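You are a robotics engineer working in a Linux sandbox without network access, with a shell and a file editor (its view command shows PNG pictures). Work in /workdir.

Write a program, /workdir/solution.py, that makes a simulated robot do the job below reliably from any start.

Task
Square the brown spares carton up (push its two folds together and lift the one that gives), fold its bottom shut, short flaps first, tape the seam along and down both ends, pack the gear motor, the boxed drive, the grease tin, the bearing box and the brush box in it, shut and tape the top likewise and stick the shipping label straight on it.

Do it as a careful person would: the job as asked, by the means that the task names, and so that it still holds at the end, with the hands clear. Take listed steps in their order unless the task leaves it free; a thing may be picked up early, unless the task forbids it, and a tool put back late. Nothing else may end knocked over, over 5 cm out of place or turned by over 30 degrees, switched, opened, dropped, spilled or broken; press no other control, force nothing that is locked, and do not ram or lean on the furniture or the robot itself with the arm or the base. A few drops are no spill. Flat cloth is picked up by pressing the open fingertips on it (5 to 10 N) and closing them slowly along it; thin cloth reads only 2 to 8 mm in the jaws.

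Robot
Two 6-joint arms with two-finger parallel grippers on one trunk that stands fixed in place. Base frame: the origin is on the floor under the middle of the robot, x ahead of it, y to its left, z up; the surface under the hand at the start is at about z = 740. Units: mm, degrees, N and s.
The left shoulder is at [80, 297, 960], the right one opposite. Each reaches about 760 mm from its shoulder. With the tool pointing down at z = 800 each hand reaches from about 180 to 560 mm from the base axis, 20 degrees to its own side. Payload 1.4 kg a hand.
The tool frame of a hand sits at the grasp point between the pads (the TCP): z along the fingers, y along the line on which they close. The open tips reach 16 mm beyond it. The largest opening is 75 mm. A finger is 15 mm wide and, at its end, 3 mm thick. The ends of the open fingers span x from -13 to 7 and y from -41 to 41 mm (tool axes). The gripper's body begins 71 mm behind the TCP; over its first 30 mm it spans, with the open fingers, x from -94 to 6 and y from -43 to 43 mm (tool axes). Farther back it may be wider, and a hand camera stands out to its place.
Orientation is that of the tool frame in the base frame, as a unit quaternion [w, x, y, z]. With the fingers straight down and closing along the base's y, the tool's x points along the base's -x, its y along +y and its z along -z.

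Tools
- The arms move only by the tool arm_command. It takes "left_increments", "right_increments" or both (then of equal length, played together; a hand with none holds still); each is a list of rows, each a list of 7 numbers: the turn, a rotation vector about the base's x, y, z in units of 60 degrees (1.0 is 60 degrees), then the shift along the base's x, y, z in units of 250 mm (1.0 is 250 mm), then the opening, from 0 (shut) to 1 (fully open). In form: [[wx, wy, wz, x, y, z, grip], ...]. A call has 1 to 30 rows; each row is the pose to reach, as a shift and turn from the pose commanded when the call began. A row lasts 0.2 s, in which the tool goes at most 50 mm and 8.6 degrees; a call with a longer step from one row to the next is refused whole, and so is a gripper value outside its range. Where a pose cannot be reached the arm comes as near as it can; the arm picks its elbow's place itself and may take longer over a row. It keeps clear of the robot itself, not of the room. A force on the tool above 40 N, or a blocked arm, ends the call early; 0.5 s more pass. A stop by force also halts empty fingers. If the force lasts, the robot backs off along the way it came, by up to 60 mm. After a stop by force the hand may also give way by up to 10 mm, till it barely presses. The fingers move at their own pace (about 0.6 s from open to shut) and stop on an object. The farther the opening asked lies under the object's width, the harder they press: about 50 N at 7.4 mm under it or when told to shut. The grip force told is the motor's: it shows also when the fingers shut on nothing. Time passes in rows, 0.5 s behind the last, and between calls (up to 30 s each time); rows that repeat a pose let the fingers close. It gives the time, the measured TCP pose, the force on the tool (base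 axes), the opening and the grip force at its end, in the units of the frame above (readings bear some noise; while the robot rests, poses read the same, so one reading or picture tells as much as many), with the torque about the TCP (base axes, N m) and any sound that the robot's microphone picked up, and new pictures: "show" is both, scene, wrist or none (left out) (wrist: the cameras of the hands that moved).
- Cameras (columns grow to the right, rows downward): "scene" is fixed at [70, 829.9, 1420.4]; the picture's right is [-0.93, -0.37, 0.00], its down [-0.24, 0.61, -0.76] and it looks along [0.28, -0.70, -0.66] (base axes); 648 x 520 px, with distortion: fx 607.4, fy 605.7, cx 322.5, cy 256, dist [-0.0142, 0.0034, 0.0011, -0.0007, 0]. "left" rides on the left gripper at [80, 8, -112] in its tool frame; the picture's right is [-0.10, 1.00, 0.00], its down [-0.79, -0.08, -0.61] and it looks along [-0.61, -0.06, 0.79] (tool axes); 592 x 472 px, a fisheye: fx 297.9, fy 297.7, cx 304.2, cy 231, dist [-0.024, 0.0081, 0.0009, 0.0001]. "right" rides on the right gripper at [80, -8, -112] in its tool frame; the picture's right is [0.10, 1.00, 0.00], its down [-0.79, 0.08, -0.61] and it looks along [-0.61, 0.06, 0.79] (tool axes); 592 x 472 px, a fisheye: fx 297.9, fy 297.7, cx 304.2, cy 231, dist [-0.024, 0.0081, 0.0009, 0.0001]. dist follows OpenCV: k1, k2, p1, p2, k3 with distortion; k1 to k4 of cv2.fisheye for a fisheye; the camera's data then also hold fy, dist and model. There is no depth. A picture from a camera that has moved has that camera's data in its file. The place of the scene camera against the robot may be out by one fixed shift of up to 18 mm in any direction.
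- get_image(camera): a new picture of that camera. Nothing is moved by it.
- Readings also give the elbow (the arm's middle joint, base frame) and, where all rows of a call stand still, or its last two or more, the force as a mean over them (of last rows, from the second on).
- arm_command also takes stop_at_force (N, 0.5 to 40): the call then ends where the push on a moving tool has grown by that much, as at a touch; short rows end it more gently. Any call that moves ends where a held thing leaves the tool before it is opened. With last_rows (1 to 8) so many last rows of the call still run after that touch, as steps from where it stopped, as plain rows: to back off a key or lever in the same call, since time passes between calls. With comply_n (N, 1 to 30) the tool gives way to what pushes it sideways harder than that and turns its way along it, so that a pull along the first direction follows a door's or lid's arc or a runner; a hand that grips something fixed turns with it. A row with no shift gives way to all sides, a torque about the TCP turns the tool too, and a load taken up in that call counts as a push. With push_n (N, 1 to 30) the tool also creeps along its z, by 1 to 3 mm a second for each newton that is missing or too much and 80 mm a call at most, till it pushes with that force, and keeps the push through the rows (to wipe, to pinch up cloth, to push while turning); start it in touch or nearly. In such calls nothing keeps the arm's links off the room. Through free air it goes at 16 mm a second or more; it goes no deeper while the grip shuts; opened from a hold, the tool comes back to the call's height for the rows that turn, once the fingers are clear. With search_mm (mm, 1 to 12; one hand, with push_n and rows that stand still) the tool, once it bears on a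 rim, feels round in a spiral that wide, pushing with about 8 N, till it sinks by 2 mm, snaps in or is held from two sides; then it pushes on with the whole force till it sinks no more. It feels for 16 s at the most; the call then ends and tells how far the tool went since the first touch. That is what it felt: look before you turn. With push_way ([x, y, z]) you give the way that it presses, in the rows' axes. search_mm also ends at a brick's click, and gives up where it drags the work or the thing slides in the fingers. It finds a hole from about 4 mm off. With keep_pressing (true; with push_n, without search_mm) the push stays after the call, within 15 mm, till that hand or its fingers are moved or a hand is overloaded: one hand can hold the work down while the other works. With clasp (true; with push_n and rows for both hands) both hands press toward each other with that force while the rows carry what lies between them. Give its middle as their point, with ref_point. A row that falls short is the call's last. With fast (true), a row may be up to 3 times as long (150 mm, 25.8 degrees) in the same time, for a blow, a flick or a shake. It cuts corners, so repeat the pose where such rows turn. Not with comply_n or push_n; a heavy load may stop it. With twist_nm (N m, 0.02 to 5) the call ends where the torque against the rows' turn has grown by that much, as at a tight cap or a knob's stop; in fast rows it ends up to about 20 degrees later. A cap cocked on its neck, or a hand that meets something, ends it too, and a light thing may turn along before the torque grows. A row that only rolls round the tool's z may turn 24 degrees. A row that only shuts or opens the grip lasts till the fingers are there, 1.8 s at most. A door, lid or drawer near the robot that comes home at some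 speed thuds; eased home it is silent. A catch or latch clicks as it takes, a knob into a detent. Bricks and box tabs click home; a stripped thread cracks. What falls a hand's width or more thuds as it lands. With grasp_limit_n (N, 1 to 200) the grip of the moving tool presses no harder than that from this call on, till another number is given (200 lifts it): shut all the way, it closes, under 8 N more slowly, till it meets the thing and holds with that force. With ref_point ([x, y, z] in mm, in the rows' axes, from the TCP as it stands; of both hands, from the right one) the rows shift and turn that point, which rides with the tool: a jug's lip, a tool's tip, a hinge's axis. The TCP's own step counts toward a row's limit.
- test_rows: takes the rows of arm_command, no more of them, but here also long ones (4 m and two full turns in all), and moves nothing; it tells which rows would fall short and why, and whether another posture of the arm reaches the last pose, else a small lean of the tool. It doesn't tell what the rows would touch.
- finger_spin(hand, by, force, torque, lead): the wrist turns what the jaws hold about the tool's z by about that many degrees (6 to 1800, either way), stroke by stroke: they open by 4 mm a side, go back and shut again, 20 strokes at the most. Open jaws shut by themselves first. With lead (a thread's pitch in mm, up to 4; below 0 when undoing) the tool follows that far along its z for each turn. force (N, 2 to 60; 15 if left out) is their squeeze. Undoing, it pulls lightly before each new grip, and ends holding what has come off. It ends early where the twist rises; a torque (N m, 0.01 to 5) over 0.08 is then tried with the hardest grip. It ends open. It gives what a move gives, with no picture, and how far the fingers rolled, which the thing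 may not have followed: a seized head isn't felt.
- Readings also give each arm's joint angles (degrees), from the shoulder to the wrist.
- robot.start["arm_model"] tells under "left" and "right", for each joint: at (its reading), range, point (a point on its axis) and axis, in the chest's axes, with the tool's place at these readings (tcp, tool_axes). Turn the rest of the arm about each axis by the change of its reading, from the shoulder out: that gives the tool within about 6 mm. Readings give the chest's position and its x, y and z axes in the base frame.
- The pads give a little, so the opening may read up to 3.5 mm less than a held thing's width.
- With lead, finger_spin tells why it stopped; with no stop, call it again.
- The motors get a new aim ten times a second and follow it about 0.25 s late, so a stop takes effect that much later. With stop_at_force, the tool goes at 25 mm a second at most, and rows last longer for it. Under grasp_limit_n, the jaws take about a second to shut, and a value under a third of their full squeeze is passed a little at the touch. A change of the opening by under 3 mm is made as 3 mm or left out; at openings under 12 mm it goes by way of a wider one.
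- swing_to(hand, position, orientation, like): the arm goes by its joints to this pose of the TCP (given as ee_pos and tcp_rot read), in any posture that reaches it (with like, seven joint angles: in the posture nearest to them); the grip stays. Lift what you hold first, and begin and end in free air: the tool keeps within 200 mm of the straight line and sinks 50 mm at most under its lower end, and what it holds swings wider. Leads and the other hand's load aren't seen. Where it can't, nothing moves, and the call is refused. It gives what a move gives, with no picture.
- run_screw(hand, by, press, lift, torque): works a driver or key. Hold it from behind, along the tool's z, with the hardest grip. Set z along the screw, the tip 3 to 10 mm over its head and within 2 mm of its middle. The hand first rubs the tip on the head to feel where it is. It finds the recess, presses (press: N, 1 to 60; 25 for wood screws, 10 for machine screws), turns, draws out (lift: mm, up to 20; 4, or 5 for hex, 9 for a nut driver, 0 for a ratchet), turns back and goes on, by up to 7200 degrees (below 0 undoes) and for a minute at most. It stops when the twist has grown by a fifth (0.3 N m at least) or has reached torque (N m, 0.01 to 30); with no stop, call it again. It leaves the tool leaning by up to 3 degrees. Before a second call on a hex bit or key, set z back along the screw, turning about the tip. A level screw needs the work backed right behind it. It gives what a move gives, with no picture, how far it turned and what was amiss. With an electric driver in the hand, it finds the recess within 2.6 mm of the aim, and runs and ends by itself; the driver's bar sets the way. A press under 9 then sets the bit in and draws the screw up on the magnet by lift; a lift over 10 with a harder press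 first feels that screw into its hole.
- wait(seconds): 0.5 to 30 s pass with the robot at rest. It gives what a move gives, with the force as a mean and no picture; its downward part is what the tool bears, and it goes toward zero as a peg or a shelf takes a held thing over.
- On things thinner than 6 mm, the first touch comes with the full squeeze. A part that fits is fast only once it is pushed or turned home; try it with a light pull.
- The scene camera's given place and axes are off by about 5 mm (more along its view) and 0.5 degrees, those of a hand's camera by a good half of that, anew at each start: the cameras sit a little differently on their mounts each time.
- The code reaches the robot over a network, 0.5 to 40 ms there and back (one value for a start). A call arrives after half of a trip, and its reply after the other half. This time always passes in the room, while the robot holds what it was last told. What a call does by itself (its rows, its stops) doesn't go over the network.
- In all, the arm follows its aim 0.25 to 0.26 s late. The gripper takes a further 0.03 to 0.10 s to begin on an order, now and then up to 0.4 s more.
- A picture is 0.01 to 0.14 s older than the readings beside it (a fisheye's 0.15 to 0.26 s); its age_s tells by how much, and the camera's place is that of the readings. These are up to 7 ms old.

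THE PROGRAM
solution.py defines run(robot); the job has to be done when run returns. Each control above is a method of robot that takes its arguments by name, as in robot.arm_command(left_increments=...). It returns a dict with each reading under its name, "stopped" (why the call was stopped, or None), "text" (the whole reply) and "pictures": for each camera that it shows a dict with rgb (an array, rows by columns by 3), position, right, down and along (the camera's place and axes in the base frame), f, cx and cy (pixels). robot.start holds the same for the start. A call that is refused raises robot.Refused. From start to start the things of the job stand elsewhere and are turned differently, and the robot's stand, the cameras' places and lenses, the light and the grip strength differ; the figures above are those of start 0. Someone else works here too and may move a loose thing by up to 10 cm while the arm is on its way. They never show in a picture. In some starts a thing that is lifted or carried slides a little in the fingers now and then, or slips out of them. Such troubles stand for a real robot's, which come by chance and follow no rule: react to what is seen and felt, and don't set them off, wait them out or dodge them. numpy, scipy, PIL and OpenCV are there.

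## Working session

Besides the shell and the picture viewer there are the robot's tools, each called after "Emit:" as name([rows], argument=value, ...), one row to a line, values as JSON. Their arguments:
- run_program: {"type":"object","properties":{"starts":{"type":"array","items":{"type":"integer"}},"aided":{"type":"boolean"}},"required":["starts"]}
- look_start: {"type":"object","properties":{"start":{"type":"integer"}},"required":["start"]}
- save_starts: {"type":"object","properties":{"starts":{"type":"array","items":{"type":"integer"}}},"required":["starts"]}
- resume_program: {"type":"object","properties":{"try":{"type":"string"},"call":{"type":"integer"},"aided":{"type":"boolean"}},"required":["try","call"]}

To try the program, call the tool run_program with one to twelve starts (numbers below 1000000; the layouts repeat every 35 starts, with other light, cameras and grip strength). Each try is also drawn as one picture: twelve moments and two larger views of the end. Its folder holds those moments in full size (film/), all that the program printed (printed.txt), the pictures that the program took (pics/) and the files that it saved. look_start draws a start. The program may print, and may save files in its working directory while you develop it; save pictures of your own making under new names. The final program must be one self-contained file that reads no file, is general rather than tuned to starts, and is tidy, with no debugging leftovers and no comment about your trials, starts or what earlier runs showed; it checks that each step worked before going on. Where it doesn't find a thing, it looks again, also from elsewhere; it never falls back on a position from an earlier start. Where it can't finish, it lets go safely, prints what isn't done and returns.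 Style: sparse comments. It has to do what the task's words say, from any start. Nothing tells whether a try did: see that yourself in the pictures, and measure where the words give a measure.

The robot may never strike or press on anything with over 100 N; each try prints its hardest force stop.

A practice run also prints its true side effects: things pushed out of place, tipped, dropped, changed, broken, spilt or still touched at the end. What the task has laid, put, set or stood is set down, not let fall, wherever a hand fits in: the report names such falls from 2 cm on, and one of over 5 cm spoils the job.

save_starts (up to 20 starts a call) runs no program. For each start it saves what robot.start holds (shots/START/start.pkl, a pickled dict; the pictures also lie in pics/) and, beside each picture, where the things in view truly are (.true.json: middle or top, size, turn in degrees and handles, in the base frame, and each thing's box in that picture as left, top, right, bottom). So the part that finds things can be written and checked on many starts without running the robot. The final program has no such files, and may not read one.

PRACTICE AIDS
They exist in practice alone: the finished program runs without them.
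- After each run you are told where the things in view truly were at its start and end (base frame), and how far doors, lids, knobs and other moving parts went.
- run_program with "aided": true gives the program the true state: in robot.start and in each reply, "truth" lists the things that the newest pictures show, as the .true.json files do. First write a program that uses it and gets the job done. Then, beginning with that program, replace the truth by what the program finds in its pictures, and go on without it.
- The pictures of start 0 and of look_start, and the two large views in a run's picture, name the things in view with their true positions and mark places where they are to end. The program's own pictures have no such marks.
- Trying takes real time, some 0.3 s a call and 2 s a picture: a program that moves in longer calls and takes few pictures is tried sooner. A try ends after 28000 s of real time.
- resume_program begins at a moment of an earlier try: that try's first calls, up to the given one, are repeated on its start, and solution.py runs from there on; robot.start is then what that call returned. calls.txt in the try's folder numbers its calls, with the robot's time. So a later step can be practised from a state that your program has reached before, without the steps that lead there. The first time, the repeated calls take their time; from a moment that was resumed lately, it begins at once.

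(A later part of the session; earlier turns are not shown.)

```bash
cd /workdir; cat src/world.py src/dev.py
```

```text
# The things of the job. Sizes are given along their own direction, across it, and upward.

GOODS = ('gear motor', 'boxed drive', 'grease tin', 'bearing box', 'brush box')
SIZES = {'gear motor': (92, 40, 40), 'boxed drive': (85, 50, 32), 'grease tin': (50, 50, 40), 'bearing box': (42, 42, 28),
         'brush box': (56, 36, 22), 'label feeder': (118, 120, 75), 'flat carton': (261, 392, 13), 'tube': (261, 237, 167),
         'lying carton': (185, 167, 237)}
GUN_PARTS = (((-92, -17, 29), (61, 14, 15)), ((26, 9, 29), (56, 54, 29)), ((117, -33, 29), (37, 30, 29)))
LABEL = vec(114, 76, 0)
HALF = vec(118.5, 83.5, 0)
FLAP = 80.0
STANDING, UPRIGHT, FLOOR = 921.5, 841.0, 747.0
# Where each of the goods is to lie, from the carton's middle: away from the robot, and to its left.
SLOTS = dict(zip(GOODS, ((42, -58), (38, 58), (-36, -74), (-36, 72), (-34, 0))))
LEANS = np.arange(-25, 66, 5.0)
SQUEEZE = dict(zip(GOODS, (30, 16, 22, 14, 12)))


class Thing:
    def __init__(self, name, centre, az, base=TABLE):
        self.name, self.centre, self.az = name, vec(centre[0], centre[1], base), az

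    def at(self, u, v=0, z=0):
        return self.centre + apply(rot(Z, self.az), vec(u, v, z))

    def boxes(self):
        if self.name == 'tape gun':
            return [(self.at(*c), rot(Z, self.az), vec(*half)) for c, half in GUN_PARTS]
        label = [(self.at(-26, 0, 75), rot(Z, self.az), LABEL / 2 + Z)] if self.name == 'label feeder' else []
        size = vec(*SIZES[self.name])
        return [(self.at(0, 0, size[2] / 2), rot(Z, self.az), size / 2)] + label


class Carton(Thing):
    """The carton on end. Its direction is that of the seam; even flaps are the short ones, and 90 degrees is shut."""

    def __init__(self, centre, az, hinge, flaps=(0, 0, 0, 0)):
        super().__init__('carton', centre, az)
        self.hinge, self.flaps = hinge, np.array(flaps, float)

    def out(self, k):
        return heading(self.az + 90 * k)

    def facing(self, way):
        return max(range(4), key=lambda k: self.out(k) @ way)

    def crease(self, k):
        return self.centre + (HALF[k % 2] - 1.8) * self.out(k) + (self.hinge - TABLE - 3.8 * (1 - k % 2)) * Z

    def boxes(self, thick=1.8):
        """Walls and flaps; what they are made thicker by is added outside."""
        boxes = []
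        for k in range(4):
            R, top, width = rot(Z, self.az + 90 * k), self.crease(k), HALF[1 - k % 2]
            F = R @ rot(-Y, self.flaps[k])
            boxes += [(top - (top[2] - TABLE) / 2 * Z + (thick - 1.8) * R[:, 0], R, vec(thick, width, (top[2] - TABLE) / 2)),
                      (top + F @ vec(thick - 1.8, 0, FLAP / 2), F, vec(thick, width - 5, FLAP / 2))]
        return boxes


# The tape gun: where it is held, its roller and its centre of mass, and its shape as balls.
HANDLE, ROLLER, GUN_MASS = vec(-55, -17, 20), vec(141, -50, 29), vec(20, -10, 29)
GUN_WEIGHT = 3.8
GUN_BALLS = np.array([(x, -17, 29, 17) for x in range(-138, -30, 26)] + [(27 + 28 * cos(a), 9 + 28 * sin(a), 29, 29) for a in range(0, 360, 45)]
                     + [(x, y, z, 14) for x, y in ((95, -18), (95, -45), (118, -22), (141, -50), (141, -14)) for z in (14, 44)], float)
WORKING_GRIP = aimed(180, 0)


import pickle, base64, json
np.set_printoptions(precision=1, suppress=True, linewidth=200)
PARTS = {'left wall': ((-116.7,0,0), None), 'right wall': ((116.7,0,0), None), 'back wall': ((0,0,81.7), None), 'carton': ((0,0,-81.7), None)}
for e_, s_ in (('bottom', -1), ('top', 1)):
    PARTS.update({'left %s flap' % e_: ((-116.7,46.7*s_,0), (0,0,-s_)), 'right %s flap' % e_: ((116.7,46.7*s_,0), (0,0,s_)),
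                  'front %s flap' % e_: ((0,50.5*s_,-81.7), (s_,0,0)), 'back %s flap' % e_: ((0,50.5*s_,81.7), (-s_,0,0))})
def merged(shots):
    return {t['name'].replace('brown spares ', '').replace('carton ', '').replace('red ', ''): t for s in shots for t in s['truth'] or []}
def cpose(t):
    M, W = [], []
    for k, v in t.items():
        if k in PARTS:
            p, a = PARTS[k]
            if a is None: M.append(p); W.append(v['centre'])
            else:
                for s in (-50, 50): M.append(vec(*p) + s * vec(*a)); W.append(vec(*v['pivot']) + s * vec(*v['axis']))
    M, W = np.array(M, float), np.array(W, float)
    if len(M) < 3: return None
    R = Rotation.align_vectors(W - W.mean(0), M - M.mean(0))[0].as_matrix()
    return W.mean(0) - R @ M.mean(0), R
def true_thing(name, t):
    az = t['yaw'] + (0 if name == 'tape gun' else 90)
    return Thing(name, t['centre'], wrap(az, 180) if name != 'tape gun' else az)
def true_carton(t, old):
    c, A = cpose(t); end = 'top' if A[2, 1] > 0 else 'bottom'
    az = old.az + wrap(azimuth(A[:, 0]) - old.az, 180)
    new = Carton(c, az, old.hinge, old.flaps)
    for name, way in (('left', -A[:, 0]), ('right', A[:, 0]), ('front', -A[:, 2]), ('back', A[:, 2])):
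        if '%s %s flap' % (name, end) in t: new.flaps[new.facing(way)] = t['%s %s flap' % (name, end)]['now']
    return new
def describe(t):
    r = cpose(t)
    if r is None: return 'unseen'
    c, A = r; w = [v['now'] for k, v in t.items() if k.endswith('t wall')][:1]
    fl = ' '.join('%s=%d' % (''.join(x[0] for x in k.split()[:2]), v['now']) for k, v in sorted(t.items()) if 'flap' in k and abs(v['now']) > 2)
    return 'c%s az%.0f tip%.0f lean%.0f w%s %s' % (np.round(c), wrap(azimuth(A[:, 2]) + 45, 180) + 45, np.degrees(np.arccos(-A[2, 1])), np.degrees(np.arcsin(A[2, 2])), w, fl)


class DevArms(Arms):
    def picture(self, hand):
        s = Arms.picture(self, hand); s['truth'] = self.read.get('truth'); s['time'] = self.read['time_s']; s['tag'] = LOG['tag']
        LOG['shots'].append(dict(s, rgb=cv2.imencode('.png', s['rgb'])[1], belief=pickle.dumps(plain(LOG['job']))))
        return s
    def ask(self, control, **args):
        r = Arms.ask(self, control, **args)
        for ln in r.get('text', '').split('\n'):
            if (ln.split(':')[0] not in r or ' hand ' in ln.split(':')[0] or 'sound' in ln or ln.startswith('stopped')) and 'joints allow' not in ln and ln.strip() and ln != 'taken':
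                print('   >> %.0f' % r['time_s'], ln[:60], ln[60:][-70:])
        return r


def plain(job):
    def pack(v):
        if isinstance(v, Thing): return ('#', type(v).__name__, dict(vars(v)))
        if isinstance(v, list): return [pack(x) for x in v]
        return {k: pack(x) for k, x in v.items()} if isinstance(v, dict) else v
    return pack({k: v for k, v in vars(job).items() if k != 'arms'})
def unpack(v):
    if isinstance(v, tuple) and len(v) == 3 and isinstance(v[0], str) and v[0] == '#':
        o = object.__new__(globals()[v[1]]); o.__dict__.update(v[2]); return o
    if isinstance(v, list): return [unpack(x) for x in v]
    return {k: unpack(x) for k, x in v.items()} if isinstance(v, dict) else v
LOG = dict(shots=[], marks=[], tag='')


class Dev(Job):
    def __init__(self, robot):
        Job.__init__(self, robot); self.arms = DevArms(robot); LOG['job'] = self
    def note(self, *a):
        print(' ', *[np.round(x, 1) if isinstance(x, float) else x for x in a])
    def watch(self, tag='', cam='scene'):
        if not WATCH: return
        t = merged([dict(truth=self.arms.ask('get_image', camera=cam).get('truth')) if cam == 'scene' else self.arms.picture(cam)])
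        print('  ~', tag, describe(t), *[('%s%s' % (h[0], np.round(self.arms.pose(h)[0] - self.arms.aim[h][0]))) for h in HANDS])
        return t
    def spy(self, t, goal):
        if not t: return
        c, A = cpose(t); o = []
        for h in HANDS:
            p, R = self.arms.pose(h); f = p + TIP * R[:, 2] - 37.5 * R[:, 1] * np.sign(R[2, 1]); o += [np.round(f - goal), np.round((f - c) @ A)]
        print('     ', *o)
    def find_all(self, shots):
        t = merged(shots); c = t['carton']; az = c['yaw'] + 90
        things = {k: true_thing(k, t[k]) for k in GOODS + ('tape gun', 'label feeder') if k in t}
        things['carton'] = Thing('flat carton', vec(*c['centre']) - 80 * heading(az + 90), az)
        if len(things) < 8: print('MISSING', [k for k in GOODS + ('tape gun', 'label feeder') if k not in t])
        return Thing('edge', vec(c['centre'][0] - 170, c['centre'][1] - 800, 0), 0), things
    def look_at_folds(self):
        LOG['tag'] = 'folds'; [self.arms.picture(h) for h in HANDS]
    def see_gun(self):
        LOG['tag'] = 'gun'; t = merged([self.arms.picture('right')]); old = self.things['tape gun']; new = self.things['tape gun'] = true_thing('tape gun', t['tape gun'])
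        print('  gun', new.centre[:2], new.az, 'guess', old.centre[:2], round(old.az))
    def see_thing(self, hand, name):
        LOG['tag'] = name; t = merged([self.arms.picture(hand)]); old = self.things[name]
        if name not in t: return False
        new = self.things[name] = true_thing(name, t[name])
        new.az = old.az + wrap(new.az - old.az, 90)
        if norm(new.centre - old.centre) > 3: print('  thing', new.centre[:2], new.az, 'guess', old.centre[:2], round(old.az))
        return True
    def find_thing(self, name):
        LOG['tag'] = 'find'; t = merged(self.look(self.things[name].centre)); self.things[name] = true_thing(name, t[name])
    def aim_gun(self):
        LOG['tag'] = 'aim'; [self.arms.picture(h) for h in HANDS]
    def see_tube(self):
        LOG['tag'] = 'tube'; t = merged(self.look(self.carton.at(-30, 0, 110))); c, A = cpose(t); print('  tube', describe(t), 'guess', self.carton.centre[:2], round(self.carton.az))
        self.things['carton'] = Thing('tube', c, azimuth(A[:, 1]))
    def see_lying(self):
        LOG['tag'] = 'lying'; t = merged(self.look(self.carton.at(-40, 0, 170), 400)); c, A = cpose(t); print('  lying', describe(t), 'guess', self.carton.centre[:2], round(self.carton.az))
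        self.things['carton'] = Thing('lying carton', c + 38.5 * A[:, 1], azimuth(-A[:, 1]))
    def see_carton(self):
        LOG['tag'] = 'carton'; c = self.carton; t = merged(self.look(c.at(0, 0, c.hinge - TABLE))); print('  carton', describe(t), 'guess', c.centre[:2], round(c.az))
        new = self.things['carton'] = true_carton(t, c)
        for k, g in enumerate(self.packed):
            if g.name in t and k == len(self.packed) - 1 and "pack" in LOG["step"]:
                print('    ', g.name, np.round((vec(*t[g.name]['centre']) - new.centre) @ rot(Z, new.az - 90)), t[g.name]['yaw'], 'plan', np.round((g.centre - c.centre) @ rot(Z, c.az - 90))[:2], {k: v for k, v in t[g.name].items() if 'tilt' in k or 'lean' in k})


def run(robot):
    job = Dev(robot); first = 0
    if RESUME:
        first, state, job.arms.aim = pickle.loads(base64.b64decode(RESUME)); job.__dict__.update(unpack(state))
    try:
        for k, (name, step) in enumerate(job.steps()):
            if first <= k < LAST:
                LOG["tag"] = LOG["step"] = name; print('[%d] %s t=%.0f' % (k, name, job.arms.read['time_s'])); step()
                LOG['marks'].append((k + 1, job.arms.read['time_s'], pickle.dumps((k + 1, plain(job), job.arms.aim))))
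    except Failed as e:
        import traceback; print('FAILED', e, [f.name + ':%d' % f.lineno for f in traceback.extract_tb(e.__traceback__)][1:4])
    finally:
        pickle.dump({k: v for k, v in LOG.items() if k != 'job'}, open('log.pkl', 'wb'))
```

```bash
cd /workdir; sed -n 1,340p src/job.py
```

```text
class Job:
    def __init__(self, robot):
        self.arms = Arms(robot)
        self.things, self.edge, self.packed = {}, None, []

    @property
    def carton(self):
        return self.things['carton']

    def boxes(self, *skip):
        rear = block(self.edge.at(720, 700), self.edge.az, (400, 2000, 240))
        return [rear] + [box for name, thing in self.things.items() if name not in skip for box in thing.boxes()]

    def travel(self, skip=(), loads=None, **goals):
        self.arms.travel(goals, self.boxes(*skip), loads)

    def best(self, hand, poses, lo, hi, opening=0, skip=(), cost=None, enough=15, extra=(), load=None):
        """The choice within bounds for which a run of poses is easiest to take."""
        boxes = TRUNK + self.boxes(*skip) + list(extra)
        balls = hand_balls(opening) if load is None else np.vstack([hand_balls(opening), load])

        def score(x):
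            return np.minimum(ease(hand, *poses(x), balls, boxes).min(-1), enough) - (cost(x) if cost else 0)

        x = search(score, lo, hi, size=120)[0]
        return x, ease(hand, *poses(x[None]), balls, boxes).min()

    def survey(self):
        shots = []
        for az, r, z, tilt in ((0, 110, 1135, 10), (-12, 200, 1155, 20)):
            goals = {}
            for h in HANDS:
                R = aimed(az * SIDE[h], tilt)
                goals[h] = vec(60, 300 * SIDE[h], z) + r * heading(az * SIDE[h]) - R @ CAMERA[h], R, 0
            self.arms.travel(goals, [])
            shots += [self.arms.picture(h) for h in HANDS]
        self.edge, self.things = self.find_all(shots)

    def work_place(self):
        """The spot nearest the middle of both arms' reach where the carton can be turned."""
        boxes = self.boxes('carton')

        def score(x):
            p = vec(x[:, 0], x[:, 1], TABLE + 10)
            inside = (p - self.edge.centre) @ heading(self.edge.az)
            return np.minimum(gaps(p, 165, boxes), 0) + 3 * np.minimum(inside - 105, 0) - .3 * norm(x - (385, 0))

        return vec(*search(score, (300, -150), (600, 200))[0], TABLE)

    # Squaring

    def square(self):
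        arms, flat = self.arms, self.carton
        left, turn = heading(flat.az + 90), rot(Z, flat.az)

        def stop_poses(x):
            R = turn @ aimed(x[:, :1], x[:, 1:2], x[:, 2:3])
            return tipped(flat.at(x[:, 3:], vec(202, 170), 4), R)[:2]

        def lift_poses(x):
            R = turn @ rot(X, 14) @ aimed(0, x[:, :1])
            return tipped(flat.at(x[:, 1:], vec(-205, -195), 4), R)[:2]

        x, _ = self.best('left', stop_poses, (-90, 10, -125, -32), (-10, 45, -55, 10), skip=['carton'],
                         cost=lambda x: np.abs(x - (-50, 30, -90, -15)) @ (.1, .2, .1, .1))
        y, _ = self.best('right', lift_poses, (5, -28), (45, 0), skip=['carton'], cost=lambda y: np.abs(y - (20, x[3])) @ (.15, .2))
        stop, lifter = stop_poses(x[None])[1][0, 0], lift_poses(y[None])[1][0, 0]
        A, C = flat.at(x[3], 195), flat.at(y[1], -195)
        self.travel(left=tipped(A + 7 * left + 70 * Z, stop), right=tipped(C - 10 * left + 70 * Z, lifter))
        self.look_at_folds()
        arms.both([(tipped(A + 7 * left + 14 * Z, stop), tipped(C - 10 * left + 14 * Z, lifter))], speed=80)
        arms.both([(pushing('left', A + 7 * left - 2 * Z, stop, -6 * Z), pushing('right', C - 10 * left + Z, lifter, -3 * Z))], speed=30)
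        A, floor = arms.tip('left'), arms.tip('right')[2]

        def at(angle, push, press=7, shift=0):
            fold = C + 160 * ((cos(2) - cos(angle)) * left + (sin(angle) - sin(2)) * Z)
            way = unit(A - fold)
            return (pushing('left', A + shift * left + (0 if press else 10) * Z, stop, -push * way * (1, 1, 0) - press * Z),
                    pushing('right', fold + shift * left, lifter, push * way))

        for height in (6, 4, 2, 5, 3):
            C[2] = floor + height
            arms.move({'right': [tipped(C - 9 * left, lifter), tipped(C, lifter), pushing('right', C + 3 * left, lifter, 4 * left)]}, speed=40)
            C = arms.tip('right')
            arms.both([at(*s) for s in ((2, 4), (3, 8), (4.5, 12), (4.5, 17), (4.5, 23), (9, 22), (14, 20), (22, 14), (35, 8))], speed=50)
            self.note('opened', C[2] - floor, norm(A - C), norm(A - C) - norm(arms.tip('left') - arms.tip('right')))
            if norm(A - C) - norm(arms.tip('left') - arms.tip('right')) > 12:
                break
            arms.both([at(14, 8), at(2, 4), at(2, 0)], speed=60)
        else:
            raise Failed('the carton does not open')
        shift = float(np.clip((self.work_place() - flat.at(0, 77)) @ left, -170, -50))
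        arms.both([at(45, 5), at(60, 4), at(75, 3), at(88, 3), at(88, 3, 0), at(88, 3, 0, shift)], speed=70)
        self.things['carton'] = Thing('tube', flat.at(0, 77 + shift), flat.az)
        self.break_creases()
        self.see_tube()

    def break_creases(self):
        """Bends the tube well past square with open jaws astride its top crease, so that it stays square by itself."""
        arms, tube = self.arms, self.carton
        ahead, left = heading(tube.az), heading(tube.az + 90)

        def astride(lean, angle):
            S = rot(Z, tube.az) @ rot(X, 90 - angle / 2)
            corner = tube.at(-5, -HALF[0] - 165 * cos(angle), 2 + 165 * sin(angle))
            return corner - (27 * cos(angle / 2) / sin(angle / 2))[..., None] * S[..., 2], S @ aimed(0, lean)

        lean = self.best('right', lambda x: tipped(*astride(x, vec(90, 115, 140)))[:2], [10], [55], 55, ['carton'],
                         lambda x: .1 * np.abs(x[:, 0] - 20))[0][0]

        def at(angle, push, press, by=0):
            point, R = astride(lean, np.float64(angle))
            return pushing('right', point + by, R, push * left - press * Z, .73)

        arms.move({'right': [at(88, 3, 0, -38 * left - 2 * Z), at(88, 3, 0, -34 * left + 16 * Z), at(90, 3, 0, 16 * Z), at(90, 3, 0), at(91, 3, 9)]}, speed=50)
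        self.watch('astride')
        p, R, _ = arms.aim['left']
        arms.move({'left': [(p + 30 * left + 25 * Z, R, 0), (p + 60 * left + 200 * Z - 40 * ahead, R, 0),
                            (p + 150 * left + 220 * Z - 60 * ahead, R, 0)]}, speed=180)
        self.watch('left off')
        arms.move({'right': [at(100, 2.5, 9), at(112, 1.5, 8), at(124, 1, 7), at(136, 1, 9)]}, speed=60)
        self.watch('over')
        arms.move({'right': [at(124, 0, 3), at(112, 0, 2), at(100, 0, 1), at(88, 0, 0), at(88, 0, 0, 60 * Z - 50 * left)]}, speed=80)
        self.watch('off')

    def stand_up(self):
        """Tips the lying tube over its far end by its upper long flap, so that its bottom comes up."""
        arms, tube, place = self.arms, self.carton, self.work_place()
        pivots = tube.at(131), place - HALF[1] * X
        stages = np.array([(0, 0, 0, 32), (15, 0, 0, 17), (31, 0, 0, 0), (31, 0, 25, 0), (50, .5, 25, 0), (70, 1, 25, 0),
                           (70, 1, 0, 0), (80, 1, 0, 0), (90, 1, 0, 0), (0, 0, 0, 32)], float)
        depth = vec(*[18] * 9, -32)[:, None]

        def poses(x, s):
            tilt, share, lift, bend = stages.T
            A = rot(Z, tube.az * (1 - share)) @ rot(Y, tilt)
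            F = A @ rot(Y, bend)
            p = pivots[0] + share[:, None] * (pivots[1] - pivots[0]) + lift[:, None] * Z + apply(A, vec(-262, x[:, 1:], 165))
            return p + depth * F[..., 0], F @ rot(Z, -s * x[:, :1]) @ frame(X, s * Y)

        options = {h: self.best(h, lambda x: poses(x, SIDE[h]), (0, -25), (55, 25), 60, ['carton'],
                                lambda x: np.abs(x - (30, 0)) @ (.1, .2)) for h in HANDS}
        hand = max(HANDS, key=lambda h: options[h][1])
        self.note('stand', options)
        p, R = (a[0] for a in poses(options[hand][0][None], SIDE[hand]))
        self.rest(OTHER[hand])
        self.travel(**{hand: (p[9], R[9], .8)})
        arms.move({hand: [(p[0], R[0], .8), (p[0], R[0], .5), (p[1], R[1], .35), (p[2], R[2], .2)]}, speed=70)
        self.pinch(hand)
        arms.move({hand: [(p[k], R[k], 0) for k in (3, 4, 5)]}, speed=80)
        arms.move({hand: [(p[k], R[k], 0) for k in (6, 7, 8)]}, speed=50)
        self.things['carton'] = Carton(place, 90, STANDING)
        arms.grip(hand, .5)
        arms.shift(hand, 35 * Z - 30 * R[8][:, 2])
        self.see_carton()

    def rest(self, *hands):
        goals = {}
        for h in hands:
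            goals[h] = vec(290, 290 * SIDE[h], 1040), aimed(-15 * SIDE[h], 25), 0
        self.travel(**goals)

    def look(self, target, far=340, tilt=38):
        """Pictures of a point from both sides."""
        goals = {}
        for h in HANDS:
            az = azimuth(target - vec(100, 400 * SIDE[h], 0))
            goals[h] = self.arms.viewpoint(h, target, self.boxes(), az, tilt, far, goals.get(OTHER[h]))
        self.travel(**goals)
        return [self.arms.picture(h) for h in HANDS]

    def turn_carton(self, az):
        """Carries the carton by an upright long flap to the work place, with its seam toward az."""
        arms, c, place = self.arms, self.carton, self.work_place()
        share = np.linspace(0, 1, 7)
        skew, along = (g.reshape(-1, 1) for g in np.meshgrid(np.arange(-10, 56, 5.0), np.arange(-45, 46, 15.0)))
        boxes, options = TRUNK + self.boxes('carton'), []
        for hand, k, back, by in product(HANDS, (1, 3), (0, 180), wrap(az - c.az, 180) + vec(-180, 0, 180)):
            if abs(by) < 125:
                p = c.centre + share[:, None] * (place - c.centre) + apply(rot(Z, by * share), c.crease(k) - c.centre + 60 * Z + along[..., None] * c.out(0))
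                R = aimed(c.az + back + by * share, skew)
                room = np.minimum(ease(hand, p + 12 * Z, R, hand_balls(50), boxes).min(-1), ease(hand, p[:, 0], R[:, 0], PALM, c.boxes()))
                room = np.minimum(room, joints_for(hand, p[:, ::6] + 50 * Z, R[:, ::6])[1].min(-1) + 5)
                score = np.minimum(room, 15) - .08 * np.abs(along[:, 0]) - .02 * abs(by) - .03 * np.abs(skew[:, 0])
                i = score.argmax()
                options.append((score[i], hand, p[i], R[i], c.az + by))
        score, hand, p, R, az = max(options, key=lambda option: option[0])
        self.note('turn', score, hand, az)
        self.rest(OTHER[hand])
        self.travel(**{hand: (p[0] + 50 * Z, R[0], .65)})
        arms.move({hand: [(p[0], R[0], .65)]}, speed=70)
        self.pinch(hand)
        arms.move({hand: [(a + 14 * Z, b, 0) for a, b in zip(p, R)]}, speed=80, turn=30)
        arms.move({hand: [(p[-1], R[-1], 0)]}, speed=30)
        self.things['carton'] = Carton(place, wrap(az - 45, 180) + 45, c.hinge, c.flaps)
        arms.grip(hand, .5)
        arms.shift(hand, 50 * Z)
        self.see_carton()

    # Folding

    def fork(self, hand, x, inward, up, lean):
        """Open jaws at a hand's flap: the upper fingertip folds it, the lower one centres the carton from outside the wall."""
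        c, s = self.carton, SIDE[hand]
        k = c.facing(s * Y)
        S = aimed(azimuth(-c.out(k)), lean, -90 * s)
        R = S @ rot(-Y, x[:, 1:])
        upper = c.crease(k) - inward[:, None] * c.out(k) + up[:, None] * Z + x[:, :1, None] * S[..., 0]
        return upper - TIP * R[..., 2] - 38 * R[..., 1] * np.sign(R[..., 2:, 1]), R

    def fold_pair(self, deep):
        """Folds the flaps to the left and right together, as far as the last of the given stages, and lets go."""
        arms, c = self.arms, self.carton
        splayed = bool(c.flaps[[c.facing(Y), c.facing(-Y)]].min() < -12)
        there = [(-72, 50, 45)] * splayed + [(-30, 50, 45), (0, 48, 45), (28, 47, 45), (48, 42, 45), (54, 20, 42)] + deep
        stages = np.array(there + deep[-2::-1] + [(52, 15, 38), (40, 50, 42), (5, 80, 42), (-35, 85, 45)], float)
        boxes = TRUNK + self.boxes('carton') + [box for k in range(4) if k % 2 != c.facing(Y) % 2 for box in c.boxes()[2 * k:2 * k + 2]]

        def score(x):
            room = [ease(h, *self.fork(h, x[:, (0, 1 + i)], *stages.T), hand_balls(75), boxes).min(-1) for i, h in enumerate(HANDS)]
            return np.minimum(np.minimum(*room), 14) - np.abs(x - (15, 0, 0)) @ (.08, .08, .08)

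        x, room = search(score, (0, -10, -10), (50, 30, 30), size=60, rounds=5)
        self.note('fork', x, room)
        ways = {h: [(p, R, 1) for p, R in zip(*(a[0] for a in self.fork(h, x[None, (0, 1 + i)], *stages.T)))] for i, h in enumerate(HANDS)}
        last = len(there) - 1
        self.travel(**{h: way[0] for h, way in ways.items()})
        arms.move({h: way[1:2] for h, way in ways.items()}, speed=70)
        for k in range(2, last):
            arms.track({h: way[k] for h, way in ways.items()}, tries=1)
        self.note('folded', arms.track({h: way[last] for h, way in ways.items()}, within=2.5, tries=4))
        self.watch('over')
        arms.move({h: way[last + 1:] for h, way in ways.items()}, speed=90)

    def fold_short(self):
        self.fold_pair([(54, 0, 35), (48, -24, 27), (44, -33, 23) if self.packed else (34, -44, 19)])
        self.carton.flaps[::2] = 88
        self.see_carton()

    def bending(self, hand, stages, lo, hi, best):
        """Poses for pinching the flap on a hand's side, at stages (the flap's angle, the distance from its crease)."""
        c, s = self.carton, SIDE[hand]
        k = c.facing(s * Y)
        angle, up = np.array(stages, float).T
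        F = rot(Z, c.az + 90 * k) @ rot(-Y, angle)

        def poses(x):
            return c.crease(k) + apply(F, vec(0, s * x[:, 1:], up)), F @ aimed(-90 * s, x[:, :1])

        x, room = self.best(hand, poses, lo, hi, 30, ['carton'], lambda x: np.abs(x - best) @ (.1, .1))
        self.note('bend', x, room)
        return list(zip(*(a[0] for a in poses(x[None]))))

    def start_long_flap(self):
        """Bends the left long flap over the short ones, while the right hand's open fingers between them hold both down."""
        arms, c = self.arms, self.carton
        k = c.facing(Y)
        bent = Carton(c.centre, c.az, c.hinge, 30 * (np.arange(4) == k)).boxes()

        def poses(x):
            return tipped(c.at(0, 0, c.hinge - TABLE + vec(105, 25, -17)) - x[:, 1:, None] * c.out(k), aimed(azimuth(c.out(k)), x[:, :1]).repeat(3, 1))[:2]

        x, room = self.best('right', poses, (15, 0), (35, 30), 75, ['carton'], extra=bent[2:4] + bent[6:], enough=30)
        self.note('start', x, room)
        hold = [(p, R, 1) for p, R in zip(*(a[0] for a in poses(x[None])))]
        way = self.bending('left', [(0, 120), (0, 62), (28, 62), (45, 62), (62, 62), (30, 62), (30, 125)], (45, 75), (60, 95), (52, 90))

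        def go(stages, grip):
            arms.move({'left': [(*way[k], grip) for k in stages]}, speed=70, turn=25)

        self.travel(right=hold[0], left=(*way[0], .6))
        go([1], .6)
        self.pinch('left')
        arms.move({'right': hold[1:]}, speed=50)
        self.watch('wedged')
        go([2], 0)
        self.watch('started')
        arms.move({'right': [hold[1], hold[0], (hold[0][0] - 110 * c.out(k) + 20 * Z, *hold[0][1:])]}, speed=100)
        go([3, 4], 0)
        self.watch('bent')
        go([5], 0)
        go([5, 6], .4)
        c.flaps[k] = 30
        self.see_carton()

    def fold_long(self):
        self.fold_pair([(55, 10, 38), (55, 2, 35)])
        self.carton.flaps[1::2] = 50
        self.see_carton()

    def hold_shut(self):
        """The left hand's two fingers press the long flaps down at the near end of the seam."""
        arms, c = self.arms, self.carton
        R, top = aimed(c.az, 29), c.at(-80, 0, c.hinge - TABLE + 2)
        self.travel(left=tipped(top + 75 * Z, R, 1))
        for height in (45, 22, 5):
            arms.track({'left': tipped(top + height * Z, R, 1)}, tries=1)
        self.note('held', arms.track({'left': tipped(top + 2 * Z, R, 1)}, tries=2), arms.read['left_contact_force'])
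        arms.move({'left': [pushing('left', arms.tip('left'), R, -14 * Z, 1)]}, speed=40)
        c.flaps[:] = 90
        self.watch('held')

    # Taping

    def holding(self, roller, G, force=0 * Z, weight=GUN_WEIGHT, grip=0):
        """The right hand's waypoint for a place of the gun's roller and a direction of its axes."""
        loads = (force, roller), (weight * Z, roller + G @ (GUN_MASS - ROLLER))
        return (*pressing('right', roller + G @ (HANDLE - ROLLER), G @ self.gun_grip, *loads), grip)

    def gun_load(self):
        return {'right': np.column_stack([(GUN_BALLS[:, :3] - HANDLE) @ self.gun_grip, GUN_BALLS[:, 3]])}

    def carrying_grip(self):
        gun = self.things['tape gun']
        lean = self.best('right', lambda x: (gun.at(*HANDLE) + vec(0, 90)[:, None] * Z + 0 * x[..., None], aimed(gun.az + vec(0, 0), x)),
                         [20], [45], 52, ['tape gun'], lambda x: .1 * x[:, 0], 12)[0][0]
        return aimed(0, lean)

    def take_gun(self, grip):
        arms, self.gun_grip = self.arms, grip

        def at(lift, weight, opening):
            gun = self.things['tape gun']
            return self.holding(gun.at(*ROLLER) + lift * Z, rot(Z, gun.az), weight=weight, grip=opening)

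        self.travel(right=at(90, 0, .7))
        self.see_gun()
        arms.move({'right': [at(60, 0, .7), at(0, 0, .7)]}, speed=80)
        arms.track({'right': at(0, 0, .7)}, within=2, tries=1, most=3)
        if not 17 < arms.grip('right', 0, hold=3, grasp_limit_n=200) < 27:
            raise Failed('the gun is not between the fingers')
        arms.move({'right': [at(5, GUN_WEIGHT, 0), at(80, GUN_WEIGHT, 0)]}, speed=80)
        return self.things.pop('tape gun')

    def put_gun(self, place):
        def at(lift, weight=GUN_WEIGHT, opening=0):
            return self.holding(place.at(*ROLLER) + lift * Z, rot(Z, place.az), weight=weight, grip=opening)
```

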